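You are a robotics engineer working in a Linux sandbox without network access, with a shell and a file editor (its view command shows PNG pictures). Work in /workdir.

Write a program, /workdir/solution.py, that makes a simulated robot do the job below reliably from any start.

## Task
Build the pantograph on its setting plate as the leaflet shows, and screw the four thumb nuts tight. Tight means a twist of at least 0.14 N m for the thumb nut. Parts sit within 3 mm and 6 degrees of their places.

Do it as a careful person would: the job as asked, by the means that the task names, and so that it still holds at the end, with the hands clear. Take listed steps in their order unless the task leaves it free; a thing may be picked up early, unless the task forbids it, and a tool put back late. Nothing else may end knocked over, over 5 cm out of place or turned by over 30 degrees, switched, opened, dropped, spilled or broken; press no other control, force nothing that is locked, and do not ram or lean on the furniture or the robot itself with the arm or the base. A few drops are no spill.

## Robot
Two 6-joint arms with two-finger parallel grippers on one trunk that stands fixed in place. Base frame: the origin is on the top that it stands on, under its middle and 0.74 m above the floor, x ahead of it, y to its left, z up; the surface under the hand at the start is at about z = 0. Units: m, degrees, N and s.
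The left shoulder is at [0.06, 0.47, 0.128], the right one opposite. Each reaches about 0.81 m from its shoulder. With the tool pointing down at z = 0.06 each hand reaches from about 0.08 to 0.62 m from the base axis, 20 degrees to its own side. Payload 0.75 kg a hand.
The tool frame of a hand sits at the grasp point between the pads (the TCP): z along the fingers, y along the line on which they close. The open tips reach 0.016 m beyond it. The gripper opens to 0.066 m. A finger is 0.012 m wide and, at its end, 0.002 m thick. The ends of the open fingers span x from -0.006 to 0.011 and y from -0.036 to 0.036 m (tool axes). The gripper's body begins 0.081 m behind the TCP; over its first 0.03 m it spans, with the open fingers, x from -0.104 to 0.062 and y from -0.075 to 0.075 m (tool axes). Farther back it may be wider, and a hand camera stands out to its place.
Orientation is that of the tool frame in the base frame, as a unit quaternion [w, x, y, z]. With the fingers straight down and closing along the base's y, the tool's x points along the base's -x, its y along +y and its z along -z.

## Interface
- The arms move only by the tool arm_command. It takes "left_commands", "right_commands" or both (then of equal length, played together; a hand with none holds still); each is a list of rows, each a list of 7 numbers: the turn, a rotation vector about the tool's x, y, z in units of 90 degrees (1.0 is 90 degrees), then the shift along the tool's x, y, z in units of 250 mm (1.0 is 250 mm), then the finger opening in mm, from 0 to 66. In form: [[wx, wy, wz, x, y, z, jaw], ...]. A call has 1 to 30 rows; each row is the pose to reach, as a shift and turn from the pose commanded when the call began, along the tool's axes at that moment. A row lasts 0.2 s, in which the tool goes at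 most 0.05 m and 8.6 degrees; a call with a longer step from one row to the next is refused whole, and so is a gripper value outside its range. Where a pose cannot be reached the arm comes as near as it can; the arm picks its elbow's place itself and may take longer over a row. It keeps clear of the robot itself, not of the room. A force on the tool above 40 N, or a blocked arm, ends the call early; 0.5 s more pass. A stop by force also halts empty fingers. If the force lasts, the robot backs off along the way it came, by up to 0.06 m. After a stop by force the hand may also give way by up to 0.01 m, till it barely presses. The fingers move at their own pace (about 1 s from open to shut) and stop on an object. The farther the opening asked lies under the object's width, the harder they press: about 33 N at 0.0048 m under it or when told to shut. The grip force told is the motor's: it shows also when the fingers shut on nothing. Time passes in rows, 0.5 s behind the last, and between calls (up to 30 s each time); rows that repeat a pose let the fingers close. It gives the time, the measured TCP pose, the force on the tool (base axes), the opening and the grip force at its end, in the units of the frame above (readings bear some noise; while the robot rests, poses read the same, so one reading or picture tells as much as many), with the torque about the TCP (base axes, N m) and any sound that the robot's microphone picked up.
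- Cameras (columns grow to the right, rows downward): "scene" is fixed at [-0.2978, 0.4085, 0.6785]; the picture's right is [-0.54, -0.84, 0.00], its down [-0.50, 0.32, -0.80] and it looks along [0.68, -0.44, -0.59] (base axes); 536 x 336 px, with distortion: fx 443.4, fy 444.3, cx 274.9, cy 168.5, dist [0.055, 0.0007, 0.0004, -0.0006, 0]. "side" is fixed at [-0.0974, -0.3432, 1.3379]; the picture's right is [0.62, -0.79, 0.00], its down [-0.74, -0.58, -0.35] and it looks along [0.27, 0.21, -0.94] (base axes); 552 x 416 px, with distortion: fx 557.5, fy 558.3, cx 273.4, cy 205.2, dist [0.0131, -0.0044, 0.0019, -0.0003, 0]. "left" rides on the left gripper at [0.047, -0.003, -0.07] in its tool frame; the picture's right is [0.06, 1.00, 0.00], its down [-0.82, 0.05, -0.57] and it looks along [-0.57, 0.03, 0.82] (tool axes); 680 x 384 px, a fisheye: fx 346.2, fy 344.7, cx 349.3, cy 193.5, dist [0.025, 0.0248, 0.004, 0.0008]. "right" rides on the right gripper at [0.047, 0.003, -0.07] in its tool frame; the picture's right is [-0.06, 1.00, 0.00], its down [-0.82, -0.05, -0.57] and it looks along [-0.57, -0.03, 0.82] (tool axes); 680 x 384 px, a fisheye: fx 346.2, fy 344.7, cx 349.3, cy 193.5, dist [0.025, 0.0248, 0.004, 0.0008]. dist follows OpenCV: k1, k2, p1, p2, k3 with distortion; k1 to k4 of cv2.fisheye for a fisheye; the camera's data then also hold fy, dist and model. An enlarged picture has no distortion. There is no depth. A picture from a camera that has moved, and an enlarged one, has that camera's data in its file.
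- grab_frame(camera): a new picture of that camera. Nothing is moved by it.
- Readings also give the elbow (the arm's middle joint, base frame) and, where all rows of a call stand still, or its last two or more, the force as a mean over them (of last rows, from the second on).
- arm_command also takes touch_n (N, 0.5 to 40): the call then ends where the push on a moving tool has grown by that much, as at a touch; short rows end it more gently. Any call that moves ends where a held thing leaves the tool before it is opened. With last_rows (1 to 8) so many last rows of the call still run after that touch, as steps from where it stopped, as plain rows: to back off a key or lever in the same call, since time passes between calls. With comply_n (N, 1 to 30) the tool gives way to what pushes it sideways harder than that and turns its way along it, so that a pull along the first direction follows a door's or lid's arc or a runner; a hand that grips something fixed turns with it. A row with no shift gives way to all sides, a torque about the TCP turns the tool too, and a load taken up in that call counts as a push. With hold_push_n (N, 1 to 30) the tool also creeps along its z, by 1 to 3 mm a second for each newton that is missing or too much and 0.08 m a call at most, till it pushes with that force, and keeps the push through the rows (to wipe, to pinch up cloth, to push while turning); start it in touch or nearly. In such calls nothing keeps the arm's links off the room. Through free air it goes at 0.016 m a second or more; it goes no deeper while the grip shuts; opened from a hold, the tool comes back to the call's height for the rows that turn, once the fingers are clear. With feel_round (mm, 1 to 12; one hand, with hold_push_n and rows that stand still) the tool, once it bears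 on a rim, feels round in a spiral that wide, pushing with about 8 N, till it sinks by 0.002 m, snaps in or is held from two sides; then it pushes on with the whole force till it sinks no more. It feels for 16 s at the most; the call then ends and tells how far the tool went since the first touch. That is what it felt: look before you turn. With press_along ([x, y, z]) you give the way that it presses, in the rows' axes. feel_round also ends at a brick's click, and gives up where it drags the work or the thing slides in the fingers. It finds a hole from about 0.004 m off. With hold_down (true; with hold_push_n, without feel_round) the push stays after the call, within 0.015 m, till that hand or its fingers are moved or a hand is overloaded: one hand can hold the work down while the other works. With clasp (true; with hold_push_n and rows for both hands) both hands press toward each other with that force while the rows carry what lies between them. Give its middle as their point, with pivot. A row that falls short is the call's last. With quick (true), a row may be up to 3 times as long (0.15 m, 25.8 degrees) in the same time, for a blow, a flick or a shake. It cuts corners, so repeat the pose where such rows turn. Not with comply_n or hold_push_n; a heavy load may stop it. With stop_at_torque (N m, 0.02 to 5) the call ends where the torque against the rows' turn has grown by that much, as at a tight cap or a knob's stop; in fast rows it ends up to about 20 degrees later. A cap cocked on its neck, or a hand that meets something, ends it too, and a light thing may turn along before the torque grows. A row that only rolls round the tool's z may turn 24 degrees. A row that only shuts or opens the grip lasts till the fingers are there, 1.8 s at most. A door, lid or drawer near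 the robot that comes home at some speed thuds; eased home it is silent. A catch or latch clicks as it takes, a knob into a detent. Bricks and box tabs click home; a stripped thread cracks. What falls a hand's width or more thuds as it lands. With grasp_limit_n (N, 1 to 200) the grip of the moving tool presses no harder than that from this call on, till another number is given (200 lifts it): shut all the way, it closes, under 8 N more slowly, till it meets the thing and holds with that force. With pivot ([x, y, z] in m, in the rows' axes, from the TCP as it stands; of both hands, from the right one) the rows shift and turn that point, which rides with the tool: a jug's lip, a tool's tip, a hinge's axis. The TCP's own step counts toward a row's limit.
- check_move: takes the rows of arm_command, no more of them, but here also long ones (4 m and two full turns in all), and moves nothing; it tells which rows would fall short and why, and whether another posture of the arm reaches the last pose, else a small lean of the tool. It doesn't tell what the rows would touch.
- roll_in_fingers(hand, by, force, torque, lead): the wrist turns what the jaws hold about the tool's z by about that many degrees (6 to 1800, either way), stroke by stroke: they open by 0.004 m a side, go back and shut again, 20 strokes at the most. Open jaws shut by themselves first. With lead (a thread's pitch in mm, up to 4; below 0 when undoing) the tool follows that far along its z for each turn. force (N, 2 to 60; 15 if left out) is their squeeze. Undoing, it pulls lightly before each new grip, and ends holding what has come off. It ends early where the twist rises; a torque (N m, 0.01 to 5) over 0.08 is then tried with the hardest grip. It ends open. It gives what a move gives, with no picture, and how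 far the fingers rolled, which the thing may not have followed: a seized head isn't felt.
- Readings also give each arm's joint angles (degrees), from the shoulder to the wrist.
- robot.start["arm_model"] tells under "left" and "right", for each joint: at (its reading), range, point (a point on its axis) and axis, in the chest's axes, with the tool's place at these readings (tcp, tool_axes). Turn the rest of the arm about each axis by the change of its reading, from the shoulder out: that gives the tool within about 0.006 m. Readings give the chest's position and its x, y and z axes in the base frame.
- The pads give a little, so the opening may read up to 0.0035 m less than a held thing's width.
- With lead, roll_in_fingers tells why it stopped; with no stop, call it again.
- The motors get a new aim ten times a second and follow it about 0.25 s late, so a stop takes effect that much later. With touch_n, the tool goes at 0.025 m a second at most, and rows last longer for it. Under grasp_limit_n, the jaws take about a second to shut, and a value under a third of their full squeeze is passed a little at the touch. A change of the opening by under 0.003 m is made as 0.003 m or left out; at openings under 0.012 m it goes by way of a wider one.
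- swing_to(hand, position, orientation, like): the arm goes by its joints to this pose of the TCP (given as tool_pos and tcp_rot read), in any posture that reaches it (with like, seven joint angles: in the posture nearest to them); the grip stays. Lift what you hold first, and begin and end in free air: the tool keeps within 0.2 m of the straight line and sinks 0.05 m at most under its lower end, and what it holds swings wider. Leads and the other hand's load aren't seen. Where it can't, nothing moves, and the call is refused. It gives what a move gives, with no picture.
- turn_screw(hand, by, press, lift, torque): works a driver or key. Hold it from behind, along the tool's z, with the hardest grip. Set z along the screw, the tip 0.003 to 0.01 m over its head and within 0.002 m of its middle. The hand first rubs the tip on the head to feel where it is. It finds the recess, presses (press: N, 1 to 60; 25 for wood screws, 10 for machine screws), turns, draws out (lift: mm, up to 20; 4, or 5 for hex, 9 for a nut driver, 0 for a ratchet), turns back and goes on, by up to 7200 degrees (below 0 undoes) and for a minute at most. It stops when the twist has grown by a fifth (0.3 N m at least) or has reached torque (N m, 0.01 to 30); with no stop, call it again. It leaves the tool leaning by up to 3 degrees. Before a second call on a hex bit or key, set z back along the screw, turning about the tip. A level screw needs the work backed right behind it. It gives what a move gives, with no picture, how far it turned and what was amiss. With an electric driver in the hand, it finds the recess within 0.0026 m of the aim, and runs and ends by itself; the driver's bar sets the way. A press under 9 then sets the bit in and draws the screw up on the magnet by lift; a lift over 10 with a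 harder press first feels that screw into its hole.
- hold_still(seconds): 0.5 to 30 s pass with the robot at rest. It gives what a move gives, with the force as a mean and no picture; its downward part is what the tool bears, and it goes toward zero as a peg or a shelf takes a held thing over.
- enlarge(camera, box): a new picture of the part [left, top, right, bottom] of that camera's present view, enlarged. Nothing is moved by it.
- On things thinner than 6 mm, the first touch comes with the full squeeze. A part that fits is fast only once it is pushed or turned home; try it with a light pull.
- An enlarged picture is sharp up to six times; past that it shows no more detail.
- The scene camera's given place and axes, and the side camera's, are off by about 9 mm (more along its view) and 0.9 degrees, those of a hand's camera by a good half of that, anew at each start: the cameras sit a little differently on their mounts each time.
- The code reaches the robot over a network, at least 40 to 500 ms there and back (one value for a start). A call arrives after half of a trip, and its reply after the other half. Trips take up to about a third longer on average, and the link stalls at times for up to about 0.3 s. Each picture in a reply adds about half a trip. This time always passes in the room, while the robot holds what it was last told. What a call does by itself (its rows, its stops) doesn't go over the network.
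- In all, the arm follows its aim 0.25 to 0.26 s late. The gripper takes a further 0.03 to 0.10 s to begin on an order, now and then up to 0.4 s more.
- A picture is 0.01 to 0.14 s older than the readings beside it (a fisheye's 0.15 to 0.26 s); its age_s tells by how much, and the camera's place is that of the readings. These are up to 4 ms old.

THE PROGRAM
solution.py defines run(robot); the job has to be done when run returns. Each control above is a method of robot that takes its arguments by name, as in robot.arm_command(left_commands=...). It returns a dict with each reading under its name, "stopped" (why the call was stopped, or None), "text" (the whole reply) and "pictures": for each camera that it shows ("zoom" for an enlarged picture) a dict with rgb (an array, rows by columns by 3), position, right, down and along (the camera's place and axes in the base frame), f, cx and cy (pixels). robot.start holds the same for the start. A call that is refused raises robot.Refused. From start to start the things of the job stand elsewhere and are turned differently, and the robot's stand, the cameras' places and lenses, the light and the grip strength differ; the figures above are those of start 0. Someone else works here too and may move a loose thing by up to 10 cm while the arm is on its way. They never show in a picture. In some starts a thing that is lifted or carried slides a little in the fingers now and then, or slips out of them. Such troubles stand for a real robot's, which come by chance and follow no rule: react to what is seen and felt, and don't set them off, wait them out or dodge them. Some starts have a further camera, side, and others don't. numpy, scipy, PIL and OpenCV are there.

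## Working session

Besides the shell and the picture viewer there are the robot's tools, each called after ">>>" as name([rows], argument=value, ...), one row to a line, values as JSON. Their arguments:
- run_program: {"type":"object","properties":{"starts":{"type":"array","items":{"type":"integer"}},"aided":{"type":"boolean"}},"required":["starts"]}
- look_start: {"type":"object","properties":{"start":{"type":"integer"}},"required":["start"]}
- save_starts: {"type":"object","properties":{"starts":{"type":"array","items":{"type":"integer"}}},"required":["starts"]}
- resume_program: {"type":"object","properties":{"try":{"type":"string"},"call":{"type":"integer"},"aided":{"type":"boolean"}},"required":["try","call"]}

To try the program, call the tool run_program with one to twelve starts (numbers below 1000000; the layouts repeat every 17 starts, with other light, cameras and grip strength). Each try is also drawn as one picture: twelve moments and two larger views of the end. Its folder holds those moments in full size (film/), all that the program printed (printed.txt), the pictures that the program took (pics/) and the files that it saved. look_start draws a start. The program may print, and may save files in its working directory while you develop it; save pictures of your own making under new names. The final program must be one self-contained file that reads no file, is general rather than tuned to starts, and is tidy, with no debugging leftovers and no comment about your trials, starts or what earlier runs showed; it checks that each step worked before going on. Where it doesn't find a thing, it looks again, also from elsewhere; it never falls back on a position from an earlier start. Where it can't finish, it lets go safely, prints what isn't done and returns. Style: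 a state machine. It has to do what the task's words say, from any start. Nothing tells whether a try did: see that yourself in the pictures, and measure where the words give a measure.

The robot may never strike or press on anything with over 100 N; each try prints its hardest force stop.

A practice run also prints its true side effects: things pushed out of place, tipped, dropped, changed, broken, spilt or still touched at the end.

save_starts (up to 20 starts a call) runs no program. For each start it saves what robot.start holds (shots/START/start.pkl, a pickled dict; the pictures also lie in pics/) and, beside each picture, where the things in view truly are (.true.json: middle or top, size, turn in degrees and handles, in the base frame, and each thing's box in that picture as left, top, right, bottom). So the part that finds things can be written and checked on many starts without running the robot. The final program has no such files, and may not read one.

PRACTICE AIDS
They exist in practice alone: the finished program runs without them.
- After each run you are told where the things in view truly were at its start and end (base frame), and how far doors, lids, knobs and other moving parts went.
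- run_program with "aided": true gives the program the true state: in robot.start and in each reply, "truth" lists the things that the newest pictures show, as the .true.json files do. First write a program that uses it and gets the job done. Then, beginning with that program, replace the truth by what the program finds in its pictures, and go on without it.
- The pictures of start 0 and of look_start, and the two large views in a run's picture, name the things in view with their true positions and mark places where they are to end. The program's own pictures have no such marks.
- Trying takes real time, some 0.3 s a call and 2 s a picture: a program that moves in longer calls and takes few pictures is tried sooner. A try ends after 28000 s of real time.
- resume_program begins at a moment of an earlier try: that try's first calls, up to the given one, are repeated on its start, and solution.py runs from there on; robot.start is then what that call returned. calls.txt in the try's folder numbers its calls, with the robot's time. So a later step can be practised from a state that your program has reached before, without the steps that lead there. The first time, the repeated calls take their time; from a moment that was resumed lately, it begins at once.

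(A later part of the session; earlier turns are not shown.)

```bash
cd /workdir; cat src/s30*.py src/s35*.py src/s38*.py src/s40*.py
```

```text
# ---------------------------------------------------------------- the kit, in millimetres
# All places are given in the plate's frame: origin in the middle of its top, x away from the
# robot, y to the left.

TABLE, BOARD, RAILS = -21 * MM, -12 * MM, 10 * MM
WALL = -0.65
JOINTS = {"pivot": (-83.85, 150), "A": (0, 75), "B": (83.85, 0), "C": (0, -75),
          "D": (-83.85, 0), "pencil": (-83.85, -150)}
POCKETS = "ABCD"
SIDES = np.array([(1, 0, 0), (-1, 0, 0), (0, 1, 0), (0, -1, 0)])


def setting_shape():
    """What stands fast: the plate with its pockets and pivot, and the board with its rails."""
    shape = Shape(5 * MM)
    shape.box((-110, -175, -10), (110, 175, 0), LIGHTER)
    shape.box((-149.4, -409.4, -21), (149.4, 409.4, -12), None, None)
    for x in (-41.2, 41.2):
        shape.box((x - 3.5, 215, -12), (x + 3.5, 396, 10), None, None)
    shape.cylinder(*JOINTS["pivot"], 0, 10, 12, YELLOWER, None)
    shape.cylinder(*JOINTS["pivot"], 10, 21, 3.5, None)
    for out in SIDES:
        along = np.cross(UP, out)
        for name in POCKETS:
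            middle = np.r_[JOINTS[name], 0] + 11.5 * out
            shape.mark_line(middle - 10.4 * along, middle + 10.4 * along, -out, DARKER, 3 * MM)
        a, b = ((out + k * along + UP) * (150, 410, -12.6) for k in (-1, 1))
        shape.mark_line(a, b, -out, BLUER, 9 * MM)
    for ends in (("pivot", "A"), "AB", "BC", ("C", "pencil"), "AD", "DC"):
        a, b = (np.r_[JOINTS[name], 0.0] for name in ends)
        along = unit(b - a)
        shape.mark_line(a + 24 * along, b - 24 * along, np.cross(UP, along), STROKE, 2 * MM)
    return shape


def post_shape():
    shape = Shape(1.5 * MM)
    shape.box((-10.9, -10.9, 1.2), (10.9, 10.9, 16), BLACKER)
    shape.box((-9.5, -9.5, 0), (9.5, 9.5, 1.2), None, None)
    shape.cylinder(0, 0, 16, 29.4, 3.5, ANY, None)
    shape.cylinder(0, 0, 29.4, 37.2, 2.4, ANY, None)
    shape.mark_circle(0, 0, 38.3, 1.5, ANY)
    return shape


def nut_shape():
    shape = Shape(1.5 * MM)
    shape.cylinder(0, 0, 3.0, 11.2, 12.2, YELLOWER, None)
    shape.cylinder(0, 0, 0, 3.0, 6.9, ANY)
    for z, facing in ((11.2, 1), (0, -1)):
        shape.mark_circle(0, 0, z, 2.9, ANY, facing, count=32)
    return shape


def bar_shape(half, holes, pencil=None):
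    shape = Shape(3 * MM)
    shape.box((-half, -9, 0), (half, 9, 7), None, None)
    for z, facing in ((7, 1), (0, -1)):
        for out in SIDES:
            a, b = ((out + k * np.cross(UP, out) + UP) * (half, 9, z) for k in (-1, 1))
            shape.mark_line(a, b, -out, ANY, facing=facing)
        for x in holes:
            shape.mark_circle(x, 0, z, 4.05, ANY, facing)
    for x in np.arange(holes[0], half - 12, 14.0625):
        if np.abs(x - np.array(holes)).min() > 1:
            shape.mark_line((x, -4, 7), (x, 4, 7), (1, 0, 0), STROKE)
    if pencil:
        shape.cylinder(pencil, 0, 7, 14.5, 6.35, YELLOWER, None)
        shape.cylinder(pencil, 0, 14.5, 40, 3.5, REDDER, None)
        shape.cylinder(pencil, 0, -15.5, 0, 2, None)
    return shape


SETTING = setting_shape()
# A finger as the hand camera sees it, in the tool frame, with y counted from its pad outward.
FINGER = np.array([(-28.4, 7.2, -60), (-12.2, 2.84, -14), (-1.65, -0.13, 16), (8.25, -0.13, 16),
                   (8.25, 1.88, 16), (14.4, 14.8, -14), (18.7, 23.8, -35), (20.5, 60, -35),
                   (-40, 60, -60)])


def finger_outline(opening, side):
    return (FINGER * MM + [0, opening / 2, 0]) * [1, side, 1]


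def fingers_shape(opening):
    shape = Shape(1.5 * MM)
    for side in (-1, 1):
        corners = finger_outline(opening, side) / MM
        for i, j, inside in ((1, 2, (0.3, side, 0)), (2, 3, (0, side, 0)), (4, 5, (-1, -0.3 * side, 0))):
            a, b = corners[i], corners[j]
            shape.mark_line(0.95 * a + 0.05 * b, 0.05 * a + 0.95 * b, inside, DARKER,
                            length(b - a) / 20 * MM, facing=-1)
    return shape


def hand_points(opening):
    """Points on the fingers, the gripper's body and its camera, in the tool frame."""
    points = []
    for back in (0, 6, 12, 20, 30, 42, 55, 75):
        thick = min(2 + 0.43 * back, 24) if back < 50 else 38
        for x in np.linspace(-1.7 - 0.35 * back, 8.3 + 0.2 * back, 3):
            points += [(x, side * (opening / MM / 2 + y), 16 - back) for side in (-1, 1) for y in (0, thick)]
    for z in (-81, -115):
        points += [(x, y, z) for x in (-40, 0, 30) for y in (-75, -40, 0, 40, 75)]
        points += [(x, y, z) for x in (-104, -75, 62) for y in (-40, 0, 40)]
    points += [(x, y, z) for x in (-40, 40) for y in (-50, 50) for z in (-170, -230)]
    points += [(x, y, z) for x, z in ((35, -64), (66, -68)) for y in (-22, 22)]
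    return np.array(points) * MM
def grasp_pose(x, z, yaw, pitch, along=1.5):
    """Tool pose in a part's frame that brings the ends of the pads to the place (x, 0, z)."""
    return hand_down((x * MM, 0, z * MM), yaw, pitch) @ shift(-along * MM, 0, -11 * MM)


class Kind:
    """A sort of part: its shape, the turns that leave it alike, how it rests and how it is held."""

    def __init__(self, name, shape, middle, width, likes, rests, grips):
        self.name, self.shape = name, shape
        self.middle, self.width = np.array([0, 0, middle * MM]), width * MM
        self.likes, self.rests = turn("z", np.array(likes, float)), rests
        self.grasps = np.array([grasp for grasp, _ in grips])
        self.grasp_costs = np.array([cost for _, cost in grips])
        self.points = shape.hull()
        self.radius = length(self.points - self.middle).max()
        self.is_bar = self.radius > 0.05


LEANS = (0, 5, -5, 10, -10, 20, -20, 30, -30, 40, -40, 50, -50, 60, -60, 75, -75, 90, -90)
POST = Kind("post", post_shape(), 10, 22, (0, 90, 180, 270),
            [np.eye(4), shift(-0.01, 0, 0.011) @ turn("y", 90)],
            [(grasp_pose(0, 13, 0, lean), abs(lean) / 60) for lean in LEANS])
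NUT = Kind("nut", nut_shape(), 6.7, 24, np.arange(0, 360, 15),
           [np.eye(4), shift(-0.007, 0, 0.0122) @ turn("y", 90)],
           [(grasp_pose(0, 7.2, 0, lean, 0), abs(lean) / 60) for lean in LEANS + (130, -130, 140, -140, 180)])


def bar_kind(name, half, holes, pencil, places, rest):
    grips = [(grasp_pose(x, 4.5, yaw, lean), abs(lean) / 30 + cost + 0.3 * (x * np.cos(np.radians(yaw)) > 0))
             for x, cost in places for yaw in (0, 180) for lean in (0, 5, -5, 10, -10, 18, -18, 26, -26)]
    kind = Kind(name, bar_shape(half, holes, pencil), 3.5, 18, (0,) if pencil else (0, 180), [rest], grips)
    kind.holes = holes
    return kind


LONG_BAR = bar_kind("long bar", 123.3, (-112.5, 0, 112.5), None, [(26, 0)], np.eye(4))
SHORT_BAR = bar_kind("short bar", 67.1, (-56.25, 56.25), None, [(0, 0), (22, 0.5)], np.eye(4))
PENCIL_BAR = bar_kind("pencil bar", 123.3, (-112.5, 0), 112.5, [(26, 0), (-26, 0.6), (58, 0.8)],
                      shift(z=8.1 * MM) @ turn("y", -3.76))
BARS = (LONG_BAR, SHORT_BAR, PENCIL_BAR)
# ---------------------------------------------------------------- the arms


class Mishap(Exception):
    """A step did not go as planned."""


class Chain:
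    """Kinematics in degrees: heading, shoulder dip, elbow bend, forearm roll, wrist bend, roll."""

    def __init__(self, model, chest):
        shoulder, elbow, wrist = np.array(model["point"])[[1, 3, 5]]
        self.shoulder = shoulder + chest
        self.links = length(np.diff([shoulder, elbow, wrist, model["tcp"]], axis=0))

    def forward(self, q):
        q = np.moveaxis(q, -1, 0)
        upper, fore, hand = shift(x=self.links)
        return (pose(p=self.shoulder) @ turn("z", q[0]) @ turn("y", q[1]) @ upper
                @ turn("y", q[2]) @ fore @ turn("x", q[3]) @ turn("y", q[4]) @ turn("x", q[5])
                @ hand @ turn("y", 90))

    def joints(self, T, least_bend=0.0):
        """Joint angles for tool poses; a wrist that is out of reach is drawn in on its level."""
        a, b, c = self.links
        wrist = T[..., :3, 3] - c * T[..., :3, 2] - self.shoulder
        longest = a * a + b * b + 2 * a * b * np.cos(np.radians(least_bend))
        h = wrist[..., 2]
        r = np.minimum(length(wrist[..., :2]), np.sqrt(np.maximum(longest - h * h, 0)))
        bend = np.arccos(np.clip((r * r + h * h - a * a - b * b) / (2 * a * b), -1, 1))
        dip = -np.arctan2(h, r) - np.arctan2(b * np.sin(bend), a + b * np.cos(bend))
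        q = [heading(wrist), np.degrees(dip), np.degrees(bend)]
        W = inverse(turn("z", q[0]) @ turn("y", q[1] + q[2])) @ T @ turn("y", -90)
        rest = [np.arctan2(W[..., 1, 0], -W[..., 2, 0]), np.arccos(np.clip(W[..., 0, 0], -1, 1)),
                np.arctan2(W[..., 0, 1], W[..., 0, 2])]
        return np.stack(q + list(np.degrees(rest)), -1)


class Calibration:
    """Where an arm's tool and camera truly are, learnt from sightings of the plate and fingers.

    The unknowns are the joints' offsets, the camera's mount and the robot's place by the plate.
    """

    USUAL_BASE = shift(-0.34, 0, TABLE)
    DOUBT = np.r_[np.full(6, 2.5), spread(0.6, 6), spread((0.05, 0.05, 30), (200, 200, 0.5))]

    def __init__(self, chain, mount):
        self.chain, self.given_mount = chain, mount
        self.x = np.zeros(18)
        self.sightings = {"plate": [], "fingers": []}

    def base(self):
        return twist(self.x[12:]) @ self.USUAL_BASE

    def mount(self):
        return self.given_mount @ twist(self.x[6:12])

    def tool(self, q):
        return self.base() @ self.chain.forward(q + self.x[:6])

    def joints(self, T, least_bend=0.0):
        return self.chain.joints(inverse(self.base()) @ T, least_bend) - self.x[:6]

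    def add(self, kind, q, view, fit):
        camera = inverse(fit.T) @ view.pose
        information = adjoint(camera).T @ (fit.information + np.eye(6)) @ adjoint(camera)
        covariance = np.linalg.inv(information) + np.diag(spread(0.08, 0.2) ** 2)
        self.sightings[kind].append((q, camera, np.linalg.cholesky(np.linalg.inv(covariance)).T))
        stacks = {kind: [np.array(column) for column in zip(*rows)]
                  for kind, rows in self.sightings.items() if rows}

        def misfit(x):
            self.x = x
            terms = [x / self.DOUBT]
            for kind, (q, camera, weight) in stacks.items():
                expected = self.tool(q) @ self.mount() if kind == "plate" else self.mount()
                terms.append((weight @ untwist(inverse(camera) @ expected)[..., None]).ravel())
            return np.concatenate(terms)

        self.x = least_squares(misfit, self.x, x_scale=self.DOUBT, loss="soft_l1", f_scale=2,
                               ftol=1e-4, max_nfev=40).x


class Arm:
    """One arm. Poses are true ones in the plate's frame; only the aim is in the robot's terms."""

    LEAST_BEND, WIDEST = 10.0, 0.0655
    LIMITS = np.array([(-150, 150), (-170, -12), (11, 160), (-120, 120), (14, 121), (-168, 168)])

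    def __init__(self, robot, name):
        self.robot, self.name = robot, name
        start = robot.start
        self.chain = Chain(start["arm_model"][name], start["chest position"])
        self.take(start)
        self.jaw = min(self.width, self.WIDEST)
        picture = start["pictures"][name]
        U, _, Vt = np.linalg.svd(np.array([picture[k] for k in ("right", "down", "along")]).T)
        mount = inverse(self.chain.forward(self.q)) @ pose(U @ Vt, picture["position"])
        self.calibration = Calibration(self.chain, mount)
        self.lens = View(picture, np.eye(4))
        self.guess_aim()

    @property
    def tool(self):
        return self.calibration.tool(self.q)

    def take(self, reply):
        w, x, y, z = reply[self.name + "_tcp_rot"]
        R = Rotation.from_quat([x, y, z, w]).as_matrix()
        self.q = self.chain.joints(pose(R, reply[self.name + "_tool_pos"]))
        self.width = reply[self.name + "_grip_width"]
        return reply

    def strain(self, T):
        """A cost for holding tool poses that grows toward the joints' limits; inf beyond them."""
        q = self.calibration.joints(T)
        spare = np.minimum(q - self.LIMITS[:, 0], self.LIMITS[:, 1] - q) / [10, 5, 16, 50, 12, 30]
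        spare = np.concatenate([spare, self.elbow_gap(q)[..., None] / 0.02 - 0.6], -1)
        cost = (np.clip(1 - spare, 0, 1) ** 2).sum(-1) + 0.2 * (q[..., 5] / 168) ** 2
        return np.where(spare.min(-1) < 0, np.inf, cost)

    def elbow_gap(self, q):
        """How far the back of the elbow is from the wall."""
        q = q + self.calibration.x[:6]
        upper = (self.calibration.base() @ pose(p=self.chain.shoulder)
                 @ turn("z", q[..., 0]) @ turn("y", q[..., 1]))
        return apply(upper, [(0.32, -0.045, 0.088), (0.32, 0.045, 0.088)])[..., 1].min(-1) - WALL

    def joints_for(self, T):
        """Joint angles for a tool pose, or for the nearest one that the arm can take."""
        q = self.calibration.joints(T, self.LEAST_BEND)
        return np.clip(q, self.LIMITS[:, 0] - 2, self.LIMITS[:, 1] + 2)

    def lag(self, q):
        """How far the aim must lead each joint: for its sag, and either way for its friction."""
        load = 3.5 + 10 * length(apply(self.chain.forward(q), [0, 0, -0.2])[:2] - self.chain.shoulder[:2])
        return (np.array([0.03, 0.1 - 0.146 * load, -0.42, 0, 0, 0]),
                np.array([0.08, 0.22 + 0.05 * load, 0.3, 0.15, 0.15, 0.15]))

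    def guess_aim(self):
        self.aim = self.chain.forward(self.q + self.lag(self.q)[0])

    def play(self, aims, **options):
        """Send the aim through these poses, in as many rows and calls as that takes."""
        steps = [self.aim]
        for aim in aims:
            far, turned = distance(steps[-1], aim)
            count = int(max(far / 0.04, turned / 7)) + 1
            steps.extend(blend(steps[-1], aim, np.arange(1, count + 1) / count))
        for first in range(1, len(steps), 16):
            part = np.array(steps[first:first + 16])
            x = untwist(inverse(self.aim) @ part)
            rows = np.c_[x[:, :3] / (np.pi / 2), x[:, 3:] / 0.25, np.full(len(x), self.jaw / MM)]
            reply = self.take(self.robot.arm_command(**{self.name + "_commands": rows.tolist()}, **options))
            self.aim = part[-1]
            if reply["stopped"]:
                self.guess_aim()
                raise Mishap(f"the {self.name} arm stopped: {reply['stopped']}")

    def follow(self, path):
        """Lead the joints along a path of angles."""
        sag, band = self.lag(self.q)
        way = np.clip((self.chain.joints(self.aim) - self.q - sag) / band, -1, 1)
        aims = []
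        for before, q in zip([self.q, *path], path):
            way = np.clip(way + (q - before) / 0.3, -1, 1)
            sag, band = self.lag(q)
            aims.append(self.chain.forward(q + sag + way * band))
        self.play(aims + aims[-1:])
        if np.abs(self.chain.joints(self.aim)[:3] - self.q[:3] - sag[:3]).max() > 1.8:
            self.guess_aim()

    def joint_path(self, start, end):
        far = distance(self.chain.forward(start), self.chain.forward(end))[0]
        count = int(max(far / 0.03, np.abs(end - start).max() / 5.5)) + 1
        return start + (end - start) * np.arange(1, count + 1)[:, None] / count

    def swing(self, T):
        self.follow(self.joint_path(self.q, self.joints_for(T)))

    def slide(self, T, step=0.015):
        """Go straight to a nearby pose."""
        count = int(distance(self.tool, T)[0] / step) + 1
        poses = blend(self.tool, T, np.arange(1, count + 1) / count)
        self.follow(self.joints_for(poses))

    def set_jaw(self, opening):
        self.jaw = opening
        self.play([self.aim] * 2)

    def look(self, points=None):
        """A picture from the hand, enlarged to show these points if any are given."""
        camera = self.tool @ self.calibration.mount()
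        if points is None:
            picture = self.robot.grab_frame(camera=self.name)["pictures"][self.name]
        else:
            uv = self.lens.project(apply(inverse(camera), points))
            low, high = uv.min(0), uv.max(0)
            half = np.clip((high - low).max() / 2, 57, self.lens.size[1] / 2)
            middle = np.clip((low + high) / 2, half, self.lens.size - half)
            box = [int(value) for value in np.r_[middle - half, middle + half]]
            picture = self.robot.enlarge(camera=self.name, box=box)["pictures"]["zoom"]
        view = View(picture, camera)
        view.q, view.opening = self.q, self.width
        return self.update(view)

    def update(self, view):
        """Give a picture its pose and the mask of the fingers by the present calibration."""
        tool = self.calibration.tool(view.q)
        view.pose = tool @ self.calibration.mount()
        view.hidden[:] = 0
        margin = 0.006 if self.calibration.sightings["fingers"] else 0.06
        for side in (-1, 1):
            view.hide(apply(tool, finger_outline(view.opening, side)), margin)
        return view
```

```bash
cd /workdir; cat src/s45*.py src/s50*.py src/s60*.py
```

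```text
# ---------------------------------------------------------------- finding the plate

# Tool places (x, y toward the arm's own side, z) with yaw, pitch and sway for calibrating an arm.
TOUR = ((-0.07, 0.04, 0.24, 0, 15, 0), (-0.12, 0.06, 0.11, -10, -12, 0),
        (-0.05, 0.23, 0.15, -80, -20, 0), (-0.04, 0.09, 0.13, -55, 10, 22),
        (0.02, 0.07, 0.13, -150, 15, 0), (-0.03, 0.04, 0.12, -70, 0, -22),
        (-0.03, 0.02, 0.14, 70, 15, 0), (-0.01, 0.04, 0.065, -20, 10, 0))


def sight_setting(arm, view, others=(), doubt=0):
    """Fit plate and board in a picture and, if that is borne out, calibrate the arm further by it.

    doubt is 2 when their place is unknown, 1 when the camera's is still rough, else 0.
    """
    starts = [np.eye(4)]
    if doubt == 2:
        places = [shift(x, y) for x in (-0.05, 0.05) for y in (-0.08, 0.0, 0.08)]
        starts = [best_pose(view, SETTING, scatter(T, T, spread((2, 2, 9), (30, 35, 8)), 2000), 30) for T in places]
    fits = []
    for T in starts:
        if doubt:
            T = best_pose(view, SETTING, scatter(T, view.pose, spread(2.5, 8), 2000), 20)
            T = best_pose(view, SETTING, scatter(T, view.pose, spread(1.0, 4), 1000), 10)
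        fits.append(fit_shape([view], SETTING, T, (12, 12, 8, 6, 4, 3, 2, 2)[0 if doubt else 3:], others,
                              (T, view.pose, spread(1.0, 4) * (5 if doubt else 1))))
    fit = max(fits, key=lambda fit: fit.merit)
    if fit.support < 0.65 or fit.count < 80:
        return False
    arm.calibration.add("plate", view.q, view, fit)
    return True


def sight_fingers(arm):
    """Fit the open fingers, seen against the plate, to learn how the camera sits to them."""
    shape = fingers_shape(arm.width)
    corners = np.vstack([finger_outline(arm.width + 0.016, side)[1:6] for side in (-1, 1)])
    view = arm.look(apply(arm.tool, corners))
    view.hidden[:] = 0
    T = best_pose(view, shape, scatter(arm.tool, arm.tool, spread(0.5, 2.5), 2000), 10)
    fit = fit_shape([view], shape, T, (8, 6, 4, 3, 2, 2), prior=(T, np.eye(4), spread(1.5, 5)))
    if fit.support > 0.7:
        arm.calibration.add("fingers", arm.q, view, fit)
    return fit.support > 0.7


def calibrate(arm, first_stop):
    """Take an arm's camera round the plate; gives the pictures, each with its true pose."""
    side = 1 if arm.name == "left" else -1
    views, sightings = [], arm.calibration.sightings
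    for x, y, z, yaw, pitch, sway in TOUR:
        T = hand_down((x, side * y, z), side * yaw, pitch, side * sway)
        arm.swing(T if views else first_stop @ T)
        views.append(arm.look())
        known = len(sightings["plate"])
        if not sight_setting(arm, views[-1], doubt=(known < 1) + (known < 5)) and not known:
            raise Mishap(f"the {arm.name} camera does not see the plate")
    if not sight_fingers(arm):
        arm.swing(hand_down((-0.02, side * 0.06, 0.07), side * 20, 10))
        if not sight_fingers(arm):
            raise Mishap(f"the {arm.name} camera does not see its fingers")
    for index, view in enumerate(views):
        arm.update(view)
        sightings["plate"] = [row for row in sightings["plate"] if row[0] is not view.q]
        sight_setting(arm, view)
    if len(sightings["plate"]) < 6:
        raise Mishap(f"the {arm.name} camera saw the plate too seldom")
    return [arm.update(view) for view in views]


def find_leaflet(views):
    """Pose of the foot of the leaflet, which leans behind the board, by its outline."""
    shape, whiter = Shape(12 * MM), (-0.55, -0.15, 0.82)
    shape.mark_line((-16, -210, 2), (-16, 210, 2), (1, 0, 0), whiter, 25 * MM)
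    for side in (-1, 1):
        for end, look in (((170, 210 * side, 2), whiter), ((90, 210 * side, 180), LIGHTER)):
            shape.mark_line((0, 210 * side, 2), end, (0, -side, 0), look)
    rows = shape.edges(UP)

    def best(poses, mrad):
        return poses[sum(score_poses(view, poses, rows, pixels(view, mrad), 0.1) for view in views).argmax()]

    x, y = np.meshgrid(np.arange(0.175, 0.24, 0.008), np.arange(-0.2, 0.2, 0.005))
    T = best(shift(x.ravel(), y.ravel(), TABLE), 20)
    return best(scatter(T, T, spread((0, 0, 1.2), (4, 4, 0)), 500), 10)
# ---------------------------------------------------------------- finding loose parts

def ground(points):
    """Height of the plate, board or table under these places."""
    x, y = np.abs(points[..., 0]), np.abs(points[..., 1])
    return np.where((x < 0.11) & (y < 0.175), 0, np.where((x < 0.15) & (y < 0.41), BOARD, TABLE))


def disc(diameter):
    return cv2.getStructuringElement(cv2.MORPH_ELLIPSE, (diameter, diameter))


def ground_map(view, cell):
    """A grid of places on the ground, their pixel places, and which of them the picture shows."""
    x, y = np.meshgrid(np.arange(-0.39, 0.33, cell), np.arange(-0.63, 0.63, cell), indexing="ij")
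    points = np.stack([x, y, x], -1)
    points[..., 2] = ground(points)
    uv = view.project(points)
    return points, uv, view.shows(uv) & (angle_between(view.pose[:3, 3] - points, UP) < 52)


def board_tint(view):
    """Log red over blue of the board, against which this camera's colours are judged."""
    points, uv, seen = ground_map(view, 6 * MM)
    colour = sample(view.log_colour(1), uv)[seen & (points[..., 2] == BOARD)]
    return np.median(colour[:, 0] - colour[:, 2])


def notice(view, kind, tint, known):
    """Places of blobs of a post's or nut's colour and size that no known (shape, pose) explains."""
    cell = 1.5 * MM
    points, uv, seen = ground_map(view, cell)
    colour = sample(view.log_colour(pixels(view, 2)), uv)
    warmth, light = colour[..., 0] - colour[..., 2] - tint, colour[..., 2].copy()
    for level, share in ((0, 0.6), (BOARD, 1.0), (TABLE, 0.65)):
        region = seen & (points[..., 2] == level)
        if region.any():
            light[region] -= np.percentile(light[region], 65) + np.log(share)
    if kind is NUT:
        mask = (warmth > 0.62) | ((light > 0.6) & (points[..., 2] == BOARD))
    else:
        mask = (light < -0.1) & (warmth > 0.02) & (warmth < 0.36) & (3 * warmth - light > 0.42)
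    mask = cv2.morphologyEx((mask & seen).astype(np.uint8), cv2.MORPH_OPEN, disc(2))
    mask = fill_holes(cv2.morphologyEx(mask, cv2.MORPH_CLOSE, disc(5)))
    cells = np.nonzero(mask)
    for shape, T in known:
        back = inverse(T)
        mask[cells] &= ~shape.covers(apply(back, points[cells]), apply(back, view.pose[:3, 3]), 1.5 * MM)
    depth = cv2.distanceTransform(mask, cv2.DIST_L2, 5) * cell
    places = []
    while depth.max() > 5 * MM:
        peak = np.unravel_index(depth.argmax(), depth.shape)
        away = length(points[..., :2] - points[peak][:2])
        if depth[peak] < 20 * MM:
            ray = uv[(away < 16 * MM) & (depth > 0.6 * depth[peak])].mean(0)
            places.append(view.on_level(ray, points[peak][2] + kind.middle[2]))
        depth[away < max(24 * MM, 2 * depth[peak])] = 0
    return places


def fill_holes(mask):
    outlines, _ = cv2.findContours(mask, cv2.RETR_EXTERNAL, cv2.CHAIN_APPROX_SIMPLE)
    return cv2.drawContours(mask, outlines, -1, 1, cv2.FILLED)


def recognise(view, kind, point, count):
    """The best (score, pose) pairs of a post or nut near a point, from all ways that it may lie."""
    eye = view.pose[:3, 3]
    far = length(point - eye)
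    frame = pose(turn_onto(UP, point - eye), point)
    half, reach, bins = 50, 13, 16
    grid = np.stack(np.meshgrid(*[np.arange(-half, half + 1) * MM] * 2, [0.0]), -1)[:, :, 0]
    uv = view.project(apply(frame, grid))
    patch = sample(view.log_colour(pixels(view, 0.6 * MM / far * 1000)), uv)
    looks = np.array([ANY, BLACKER, YELLOWER, DARKER])
    dx, dy = (cv2.Sobel(patch, cv2.CV_32F, *order) / 3 for order in ((1, 0), (0, 1)))
    turns = np.arange(bins)[:, None, None, None] * 2 * np.pi / bins
    steps = dx * np.cos(turns) + dy * np.sin(turns)
    across = length(np.roll(steps, bins // 4, 0))
    strength = edge_strength(0 * steps, 0 * steps, steps, looks[:, None, None, None]) - 0.7 * across
    strength = np.tanh(np.maximum(strength, 0) / 0.2).reshape(-1, *patch.shape[:2])
    maps = np.array([np.where(view.shows(uv), (m + cv2.dilate(m, disc(3))) / 2, 0.2) for m in strength])
    windows = np.lib.stride_tricks.sliding_window_view(maps, (2 * reach + 1,) * 2, (1, 2))
    found = []
    for tilt in np.arange(0, 181, 10):
        sector = 360 / len(kind.likes)
        for side in np.linspace(0, sector, int(sector * np.sin(np.radians(tilt)) / 12) + 1, endpoint=False):
            facing = turn("y", 180 - tilt) @ turn("z", side) @ pose(p=-kind.middle)
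            rows = kind.shape.edges(apply(inverse(facing), [0, 0, -far]))
            size, rows = len(rows), rows[::len(rows) // 80 + 1]
            look = length(rows[:, None, 9:] - looks).argmin(1)
            poses = turn("z", np.arange(0, 360, 10)) @ facing
            places, normals = project_edges(Pinhole(far), poses, rows)
            ij = np.clip(np.rint(places / MM).astype(int) + half - reach, 0, 2 * (half - reach))
            which = look * bins + np.rint(heading(normals) / 360 * bins).astype(int) % bins
            scores = windows[which, ij[..., 1], ij[..., 0]].mean(1)
            scores = (scores - 0.45) * np.sqrt(size)
            scores[apply(frame @ poses, kind.points)[..., 2].min(1) < point[2] - 0.02] = -np.inf
            roll, y, x = np.unravel_index(scores.argmax(), scores.shape)
            found.append((scores.max(), frame @ shift((x - reach) * MM, (y - reach) * MM) @ poses[roll]))
    return sorted(found, key=lambda pair: -pair[0])[:count]


class Pinhole:
    """A camera on the z axis, this far before the origin, that draws at full size there."""

    def __init__(self, far):
        self.far = far

    def project(self, points):
        return points[..., :2] * self.far / (self.far + points[..., 2:])


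def hovering(kind, T):
    """How far a part's lowest place is over the ground; below zero it would be sunk into it."""
    points = apply(T, kind.points)
    return min(SETTING.gap(points).min(), points[:, 2].min() - TABLE)


def locate(views, kind, point, others):
    """The fit of a post or nut near a point that pictures from two sides bear out best."""
    def merit(fit):
        return fit.merit - 6 * max(-hovering(kind, fit.T) / MM - 1.5, 0)

    trials = []
    for view, other in (views, views[::-1]):
        for _, T in recognise(view, kind, point, 8):
            ray = unit(apply(T, kind.middle) - view.pose[:3, 3])
            poses = pose(p=np.outer(np.r_[0, -21:22:1.5] * MM, ray)) @ T
            trials.append(fit_shape(views, kind.shape, best_pose(other, kind.shape, poses, 8), (8, 6, 4), others))
    fits = [fit_shape(views, kind.shape, fit.T, (4, 3, 3, 3), others) for fit in sorted(trials, key=merit)[-5:]]
    return max(fits, key=merit)


def notice_holes(view, tint):
    """Pixel places of dark round spots with wood all round them."""
    cell = 1.25 * MM
    points = ground_map(view, cell)[0]
    points[..., 2] = RAILS + 7 * MM
    uv = view.project(points)
    colour = sample(view.log_colour(0.8), uv)
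    red = np.where(view.shows(uv), colour[..., 0], 0).astype(np.float32)
    ring = np.zeros((11, 11), np.uint8)
    cv2.circle(ring, (5, 5), 5, 1)
    warmth = cv2.erode(colour[..., 0] - colour[..., 2] - np.float32(tint), ring)
    depth = cv2.erode(red, ring) - cv2.blur(red, (3, 3))
    peaks = (depth > 0.12) & (depth >= cv2.dilate(depth, disc(13))) & (warmth > 0.1) & (red > 0)
    return uv[peaks][np.argsort(-depth[peaks])[:25]]


def fit_bar(views, kind, T, others, scales=(12, 8, 6, 4, 3, 3)):
    return fit_shape(views, kind.shape, T, scales, others, (T, np.eye(4), spread((1.0, 6, 6), 12)))


def overlap(kind, T, other, place):
    """Whether two bars would lie along each other."""
    inside = other.shape.gap(apply(inverse(place) @ T, kind.points)) < 8 * MM
    return inside.mean() > 0.35


def find_bars(views, tint, others):
    """(kind, pose) of all bars that the pictures show, found by their pairs of holes."""
    holes = [(view, notice_holes(view, tint)) for view in views]
    guesses = []
    for level in (17 * MM, 6 * MM, -8 * MM):
        points = np.vstack([view.on_level(uv, level) for view, uv in holes])
        for i, j in np.argwhere(np.abs(length(points[:, None] - points) - 0.1125) < 6 * MM):
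            middle = pose(p=(points[i] + points[j]) / 2) @ turn("z", heading(points[j] - points[i]))
            guesses += [(kind, middle @ shift(-(kind.holes[0] + 56.25) * MM, 0, -7 * MM)) for kind in BARS]
    fits = []
    for kind in BARS:
        poses = np.array([T for other, T in guesses if other is kind]).reshape(-1, 4, 4)
        if not len(poses):
            continue
        rows = kind.shape.edges(UP)[::2]
        scores = sum(score_poses(view, poses, rows, pixels(view, 7)) for view in views)
        for _ in range(8):
            T = poses[scores.argmax()]
            fits.append((kind, fit_bar(views, kind, T, others)))
            scores[(length(poses[:, :3, 3] - T[:3, 3]) < 0.02) & (poses[:, :3, 0] @ T[:3, 0] > 0.98)] = 0
    bars = []
    for kind, fit in sorted(fits, key=lambda pair: (0.6 - pair[1].support) * pair[1].count):
        if fit.support > 0.62 and not any(overlap(kind, fit.T, *bar) or overlap(*bar, kind, fit.T) for bar in bars):
            bars.append((kind, fit.T))
    return bars
# ---------------------------------------------------------------- free space

def robot_shape():
    """The robot's pole and the feet of its arms, in the base frame."""
    shape = Shape(1.0)
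    shape.cylinder(0, 0, 0, 800, 60, None)
    for y in (-470, 470):
        shape.cylinder(60, y, 0, 25, 112, None)
        shape.cylinder(60, y, 0, 170, 65, None)
    return shape


def leaflet_slab(half_width):
    """The leaning leaflet with its foot, in a frame that leans with it."""
    shape = Shape(1.0)
    shape.box((-12, -half_width, -30), (80, half_width, 300), None)
    return shape


def clearance(points, obstacles):
    """Least gap between each set of points and the table, the wall or the (shape, pose) obstacles."""
    gap = (points[..., 1:] - [WALL, TABLE]).min((-1, -2))
    for shape, T in obstacles:
        gap = np.minimum(gap, shape.gap(apply(inverse(T), points.reshape(-1, 3))).reshape(points.shape[:-1]).min(-1))
    return gap


def travel(arm, T, obstacles, load=np.zeros((0, 3)), height=0.1):
    """Take the tool up, across by its joints and down to T, on a way that clears everything."""
    points = np.vstack([hand_points(arm.width), load])
    end = arm.joints_for(T)
    ends = clearance(apply(np.array([arm.tool, T]), points), obstacles)
    ways = [[end]]
    for level in (height, height + 0.05):
        up, over = (arm.joints_for(raised(P, max(level - P[2, 3], 0))) for P in (arm.tool, T))
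        ways += [[up, over, end], [up, end], [over, end]]
        ways += [[up, (up + over) / 2 + draw * np.array([0, -1, 1.2, 0, -0.2, 0]), over, end] for draw in (10, 22)]
    for way in ways:
        path = np.vstack([arm.joint_path(a, b) for a, b in zip([arm.q, *way], way)])
        tools = arm.calibration.tool(path)
        gaps = clearance(apply(tools, points), obstacles)
        away = np.minimum(ends[0] + 0.3 * length(tools[:, :3, 3] - arm.tool[:3, 3]),
                          ends[1] + 0.3 * length(tools[:, :3, 3] - T[:3, 3]))
        if (gaps > np.minimum(0.03, away - 0.006)).all() and arm.elbow_gap(path[1:]).min(initial=1) > 0.006:
            return arm.follow(path)
    raise Mishap(f"no free way for the {arm.name} arm")


def viewpoints(arm, point, far, obstacles):
    """Tool poses from which the hand camera sees a point ahead of the fingers, with their costs."""
    yaw, pitch = (a.ravel() for a in np.meshgrid(np.arange(-180, 180, 20), (-30, -15, 0, 15, 30)))
    T = hand_down(np.zeros(3), yaw, pitch)
    sight = arm.calibration.mount()[:3, 3] + far * np.array([-0.31, 0, 0.95])
    T[:, :3, 3] = point - apply(T, sight)
    cost = arm.strain(T) + (pitch / 40) ** 2
    free = np.isfinite(cost) & (clearance(apply(T, hand_points(arm.width)), obstacles) > 0.02)
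    return T[free], cost[free] + length(arm.calibration.joints(T[free]) - arm.q) / 200
```

```bash
cd /workdir; cat dev/base.py dev/common.py dev/m4.py dev/layouts.py dev/recal.py dev/a13.py dev/a15.py dev/a11.py
```

```text
import numpy as np, cv2, glob, pickle, json, time, os, sys, copy
from scipy.spatial.transform import Rotation
from scipy.optimize import least_squares
np.set_printoptions(precision=2,suppress=True,linewidth=200)
def load(*names):
    for n in names:
        f=glob.glob(f'/workdir/src/{n}*.py')[0]; exec(compile(open(f).read(),f,'exec'),globals())
load(*[os.path.basename(f)[:3] for f in sorted(glob.glob('/workdir/src/s[0-8]*.py'))])
def pic(view,z=1,g=.7):
    im=(255*(view.rgb[:,:,::-1]/255.)**g).astype(np.uint8)
    if z!=1: im=cv2.resize(im,None,fx=z,fy=z,interpolation=cv2.INTER_CUBIC)
    return np.ascontiguousarray(im)
def draw(view,shape,T,others=(),im=None,col=(0,255,0),z=1,r=14):
    if im is None: im=pic(view,z)
    rows=visible_edges(view,shape,T,others); uv,n=project_edges(view,T,rows)
    for p,ok in zip(uv,view.shows(uv)):
        if ok: cv2.circle(im,tuple(int(round(((a+.5)*z-.5)*16)) for a in p),r,col,-1,cv2.LINE_AA,4)
    return im
def sheet(ims,cols,size=None,f='/workdir/tmp/a.png'):
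    if size: ims=[cv2.resize(i,size,interpolation=cv2.INTER_AREA) for i in ims]
    ims=list(ims)+[np.zeros_like(ims[0])]*(-len(ims)%cols)
    cv2.imwrite(f,np.vstack([np.hstack(ims[i:i+cols]) for i in range(0,len(ims),cols)]))
def label(im,t,y=16,s=.5): cv2.putText(im,t,(4,y),0,s,(0,0,0),3); cv2.putText(im,t,(4,y),0,s,(255,255,255),1); return im
class Fake:
    def __init__(s,n=0): s.start=pickle.load(open(f'/workdir/shots/{n}/start.pkl','rb'))
def unstrip(d):
    v=View.__new__(View); v.__dict__.update(d); v.blurred={}; return v
def dataset(path):
    d=pickle.load(open(f'/workdir/runs/{path}/log.pkl','rb'))
    for e in d['log']:
        v=unstrip(e['view']); v.rgb=cv2.imdecode(v.rgb,1); v.hidden=np.zeros(v.rgb.shape[:2],np.uint8); e['v']=v
    return d
def calibrated(path):
    d=dataset(path); r=pickle.load(open(f'/workdir/runs/{path}/recal.pkl','rb')); d['W']=r['W']
    for e,(P,T) in zip(d['log'],r['poses']):
        e['v'].pose=P; e['tool']=T
        for s in (-1,1): e['v'].hide(apply(T,finger_outline(e['width'],s)),.006)
    return d
SETS=['010_start52','010_start70','011_start34','011_start88','011_start142','011_start161','011_start236']
import pickle, time
np.set_printoptions(precision=2, suppress=True, linewidth=200)
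def park(arm):
    s = 1 if arm.name == 'left' else -1
    arm.follow(arm.joint_path(arm.q, arm.chain.joints(hand_down((0.30, s * 0.50, 0.25), 0))))
def calibrate(arm, verbose=False):
    for stop in TOUR:
        arm.swing(tour_pose(arm, *stop)); before = arm.tool
        ok = sight_plate(arm, arm.look()); e = untwist(inverse(before) @ arm.tool)
        if verbose: print(arm.name, ok, np.degrees(e[:3]), e[3:] * 1e3, 'lag', arm.chain.joints(arm.aim) - arm.q, 'miss', (arm.tool[:3,3]-tour_pose(arm,*stop)[:3,3])*1e3)
    x = arm.calibration.x.copy(); ok = sight_fingers(arm); d = arm.calibration.x - x
    print(arm.name, 'fingers', ok, len(arm.calibration.sightings['plate']), arm.calibration.x[:6], 'mount change', np.degrees(d[6:9]), arm.calibration.given_mount[:3,:3] @ d[9:12] * 1e3)
def aim_at(point, far, yaw, pitch, sway=0, angle=20):
    T = hand_down((0, 0, 0), yaw, pitch, sway); a = np.radians(angle)
    return pose(T[:3, :3], np.array(point) - apply(T, np.array([.048, 0, -.07]) + far * np.array([-np.sin(a), 0, np.cos(a)])))
def hop(arm, T, z=0.1):
    if arm.tool[2, 3] < z - .015: arm.swing(raised(arm.tool, z - arm.tool[2, 3]))
    if T[2, 3] < z - .015: arm.swing(raised(T, z - T[2, 3]))
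    arm.swing(T)
def ball(p, r): return np.array(p) + r * np.vstack([np.eye(3), -np.eye(3)])
def strip(v): v.blurred = {}; return dict(v.__dict__)
import json, glob
def run(robot):
    t0=time.time(); arms = {n: Arm(robot, n) for n in ('left', 'right')}; log = []
    def look(a, tag, pts=None):
        v = Arm.look(a, pts); d = strip(v); d['rgb'] = cv2.imencode('.png', v.rgb)[1]; d['hidden'] = None
        log.append(dict(tag=tag, arm=a.name, q=a.q.copy(), width=a.width, view=d, truth=robot.last)); return v
    class Rec:
        start = robot.start; last = None
        def __getattr__(s, n):
            def f(**k):
                r = getattr(real, n)(**k); s.last = r.get('truth'); return r
            return f
    real, robot = robot, Rec()
    for a in arms.values(): a.robot = robot; a.look = (lambda pts=None, a=a: look(a, 'cal', pts)); park(a)
    c = [t for t in real.start['truth'] if t['name'] == 'setting plate'][0]
    def layout(n):
        things=[]
        for f in glob.glob(f'/workdir/shots/{n}/pics/*.true.json'):
            for t in json.load(open(f))['things']:
                if not any(u['name']==t['name'] and u['centre']==t['centre'] for u in things): things.append(t)
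        return things
    things = [th for th in map(layout, range(17)) if any(t['centre'] == c['centre'] for t in th)][0]
    W = inverse(shift(*c['centre'][:2], .019) @ turn('z', c['yaw'] + 90))
    lf = apply(W, [t for t in things if 'leaf' in t['name']][0]['centre'])
    obst = [(PLATE, np.eye(4)), (BOARD_AND_RAILS, np.eye(4)), (robot_shape(), W), (leaflet_slab(215), shift(lf[0] - .08, lf[1], TABLE) @ turn('y', 27))]
    tall = Shape(1.); tall.box((-150, 220, 0), (150, 400, 55), None); obst.append((tall, np.eye(4)))
    a = arms['left']; calibrate(a)
    for x, y, z, yaw, pitch in ((0, .30, .20, -90, 20), (0, .33, .17, 0, 20), (0, .27, .17, 90, 20)):
        travel(a, hand_down((x, y, z), yaw, pitch), obst); look(a, 'bars')
    park(a)
    a = arms['right']; calibrate(a)
    for x, y, z, yaw, pitch in ((-.11, -.06, .20, 0, 22), (-.12, -.30, .22, 0, 22), (.07, -.32, .20, 0, 15), (-.17, -.27, .2, 150, -5)):
        travel(a, hand_down((x, y, z), yaw, pitch), obst); look(a, 'survey')
    parts = [t for t in things if 'post' in t['name'] or 'nut' in t['name']]
    for t in parts: obst.append((post_shape(), pose(p=apply(W, t['centre']) - [0, 0, .019])))
    for i, t in enumerate(parts):
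        p = apply(W, t['centre']); first = None
        for k in range(2):
            Ts, cost = viewpoints(a, p, .19 if k == 0 else .15, obst)
            d = unit((Ts @ a.calibration.mount())[:, :3, 3] - p)
            if k: cost = cost + np.maximum(35 - angle_between(d, first), 0) / 8
            if not len(Ts): print('no view', t); break
            j = cost.argmin(); first = d[j]
            try: travel(a, Ts[j], obst)
            except Mishap as e: print(e, t); continue
            miss = distance(a.tool, Ts[j])
            if miss[0] > .008: print('miss', miss, a.q, p)
            if k == 0:
                look(a, f'wide {i}')
                seen = [u for u in robot.last or [] if u['name'] == t['name']]
                if seen and not any(length(np.array(u['centre']) - t['centre']) < .004 for u in seen): print('moved?', t['name'], t['centre'], [u['centre'] for u in seen])
            look(a, f"part {i} {t['name'][-4:].strip()} {t['tilt']}", ball(p, .035))
    pickle.dump(dict(log=log, things=things, W=W, cal={n: a.calibration.__dict__ | {'chain': None} for n, a in arms.items()}), open('log.pkl', 'wb')); print(time.time()-t0)
    for n, a in arms.items(): print(n, untwist(inverse(W) @ a.calibration.base())[3:] * 1e3)
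from base import *
def layout(n):
    things=[]
    for f in glob.glob(f'/workdir/shots/{n%17}/pics/*.true.json'):
        for t in json.load(open(f))['things']:
            if not any(u['name']==t['name'] and u['centre']==t['centre'] for u in things): things.append(t)
    p=[t for t in things if t['name']=='setting plate'][0]; W=inverse(shift(*p['centre'][:2],0.021)@turn('z',p['yaw']+90))
    for t in things: t['p']=apply(W,t['centre']); t['h']=wrap(t['yaw']-p['yaw']-90)
    return W,things
if __name__=='__main__':
    im=np.full((700,1150,3),255,np.uint8); px=lambda p:(int(500-p[1]*1e3),int(330-p[0]*1e3))
    for n in range(17):
        W,th=layout(n); lf=[t for t in th if 'leaf' in t['name']][0]
        cv2.line(im,px(lf['p']+[-.0965,-.21,0]),px(lf['p']+[-.0965,.21,0]),(200,200,200))
        for s in(-.47,0,.47): cv2.circle(im,px(apply(W,(.06 if s else 0,s,0))),3,(0,0,0))
        for t in th:
            if 'post' in t['name'] or 'nut' in t['name']:
                cv2.putText(im,f"{n}{'/%d'%t['tilt'] if t['tilt'] else ''}",px(t['p']),0,.35,(0,0,0) if 'post' in t['name'] else (0,140,220)); cv2.circle(im,px(t['p']),2,(0,0,255),-1)
        print(n,sum('post' in t['name'] for t in th),sum('nut' in t['name'] for t in th),[(t['name'][-4:],t['tilt'],t['foot_top_z']) for t in th if t['tilt']])
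    cv2.rectangle(im,px((.15,.41)),px((-.15,-.41)),(255,0,0)); cv2.rectangle(im,px((.11,.175)),px((-.11,-.175)),(255,0,0)); cv2.imwrite('../tmp/a.png',im)
from base import *
# redo the calibration of the datasets with the present models; store view poses
for n in sys.argv[1:]:
    d=dataset(n); out={}
    for an in ('left','right'):
        arm=Arm(Fake(0),an); c=d['cal'][an]; cal=arm.calibration=Calibration(arm.chain,c['given_mount']); rep=[]; t0=time.time()
        def view(e):
            arm.q=e['q']; arm.width=e['width']; v=e['v']; v.pose=arm.tool@cal.mount(); v.hidden[:]=0
            for s in (-1,1): v.hide(apply(arm.tool,finger_outline(arm.width,s)),.006 if cal.sightings['fingers'] else .06)
            return v
        es=[e for e in d['log'] if e['arm']==an]
        for e in es:
            v=view(e)
            if v.fisheye:
                if e['tag'].startswith('wide'): continue
                b=arm.tool; _f=fit_shape; got=[]
                import base
                def spy(*a,**k): f=_f(*a,**k); got.append(f); return f
                base.fit_shape=spy; ok=sight_plate(arm,v); base.fit_shape=_f
                f=max(got,key=lambda f:f.support*f.count); rep.append('%s%.2f/%.1f'%('' if ok else '!',f.support,distance(b,arm.tool)[0]*1e3))
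            elif e['tag']=='cal':
                arm.look=lambda p:v; rep.append(f'F{int(sight_fingers(arm))}')
        print(n,an,' '.join(rep),cal.x[:6],'z %.1f'%(cal.x[17]*1e3),'%.0fs'%(time.time()-t0))
        for e in es: view(e); e['tool']=arm.tool; e['view']=None; e['v'].blurred={}
        out[an]=cal.x
    d['W']=shift(z=-.0023)@d['W']
    pickle.dump(dict(x=out,poses=[(e['v'].pose,e['tool']) for e in d['log']],W=d['W']),open(f'/workdir/runs/{n}/recal.pkl','wb'))
from base import *
ims=[]; rng=np.random.default_rng(int(os.environ.get('S',0)))
for n in sys.argv[1:] or SETS:
    d=calibrated(n); W=d['W']; parts=[t for t in d['things'] if 'post' in t['name'] or 'nut' in t['name']]
    for i,t in enumerate(parts):
        es=[e for e in d['log'] if e['tag'].startswith(f'part {i} ')]
        if len(es)<2: continue
        vs=[e['v'] for e in es]; kind=POST if 'post' in t['name'] else NUT
        c=apply(W,t['centre'])
        seen=[u for u in es[0]['truth'] or [] if u['name']==t['name']]
        if seen: t=min(seen,key=lambda u:length(np.array(u['centre'])-t['centre'])); c=apply(W,t['centre'])
        tint=board_tint([e for e in d['log'] if e['arm']=='right'][0]['v']); w=[e['v'] for e in d['log'] if e['tag']==f'wide {i}'][0]
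        ps=notice(w,kind,tint,[]); p=min(ps,key=lambda p:length(p-c)) if ps else c
        if length(p-c)>.025: print('not noticed'); p=c
        p=p+rng.normal(size=3)*[.002,.002,.002]
        t0=time.time(); f=locate(vs,kind,p,[]); mid=apply(f.T,[0,0,.01925 if kind is POST else .0056]); tilt=angle_between(f.T[:3,2],UP); sw=recognise(w,kind,p,1)[0]
        bad=abs(tilt-t['tilt'])>4 or length(mid-c)>.0055 or f.support<.65
        if bad or t['tilt'] or 'V' in os.environ: print(n,i,kind.name,'%.2f'%f.support,'tilt %.1f'%tilt,t['tilt'],(mid-c)*1e3,"gap %.1f"%(hovering(kind,f.T)*1e3),'wide %.2f tilt %.0f'%(sw[0],angle_between(sw[1][:3,2],UP)),'%.1fs'%(time.time()-t0),'BAD' if bad else '')
        if bad: ims+= [draw(v,kind.shape,f.T,r=20)[120:-60,90:-90] for v in vs]
        for v in vs+[w]: v.blurred={}
if ims: sheet(ims[:24],6,(300,300))
from base import *
for n in sys.argv[1:] or SETS:
    d=calibrated(n); tint=board_tint(d['log'][0]['v']); vs=[e['v'] for e in d['log'] if e['tag']=='bars']; t0=time.time()
    bars=find_bars(vs,tint,[]); print(n,[len(notice_holes(v,tint)) for v in vs],'%.1fs'%(time.time()-t0))
    for k,T in bars: print('   ',k.name,T[:3,3]*1e3,np.degrees(rotvec(T[:3,:3])),'%.2f'%fit_bar(vs,k,T,[]).support)
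from base import *
ims=[]; key=sys.argv[1]
for n in sys.argv[2:] or SETS:
    d=calibrated(n); W=d['W']; lf=apply(W,[t for t in d['things'] if 'leaf' in t['name']][0]['centre'])
    piv=Shape(1.); piv.cylinder(*JOINTS['pivot'],0,21,13,None)
    known=[(piv,np.eye(4)),(robot_shape(),W),(leaflet_slab(215),shift(lf[0]-.08,lf[1],TABLE)@turn('y',27))]
    tint=board_tint([e for e in d['log'] if e['arm']=='right'][0]['v'])
    for e in d['log']:
        if not e['tag'].startswith(key): continue
        v=e['v']; im=pic(v); t0=time.time()
        for k,c in ((POST,(0,0,255)),(NUT,(0,255,0))):
            for p in notice(v,k,tint,known): cv2.circle(im,tuple(np.rint(v.project(p)).astype(int).tolist()),17 if key!='part' else 30,c,1 if key!='part' else 8,cv2.LINE_AA)
        ims.append(im); v.blurred={}
print(time.time()-t0)
sheet(ims,4,(425,240)) if key!='part' else sheet(ims,16,(120,120))
```

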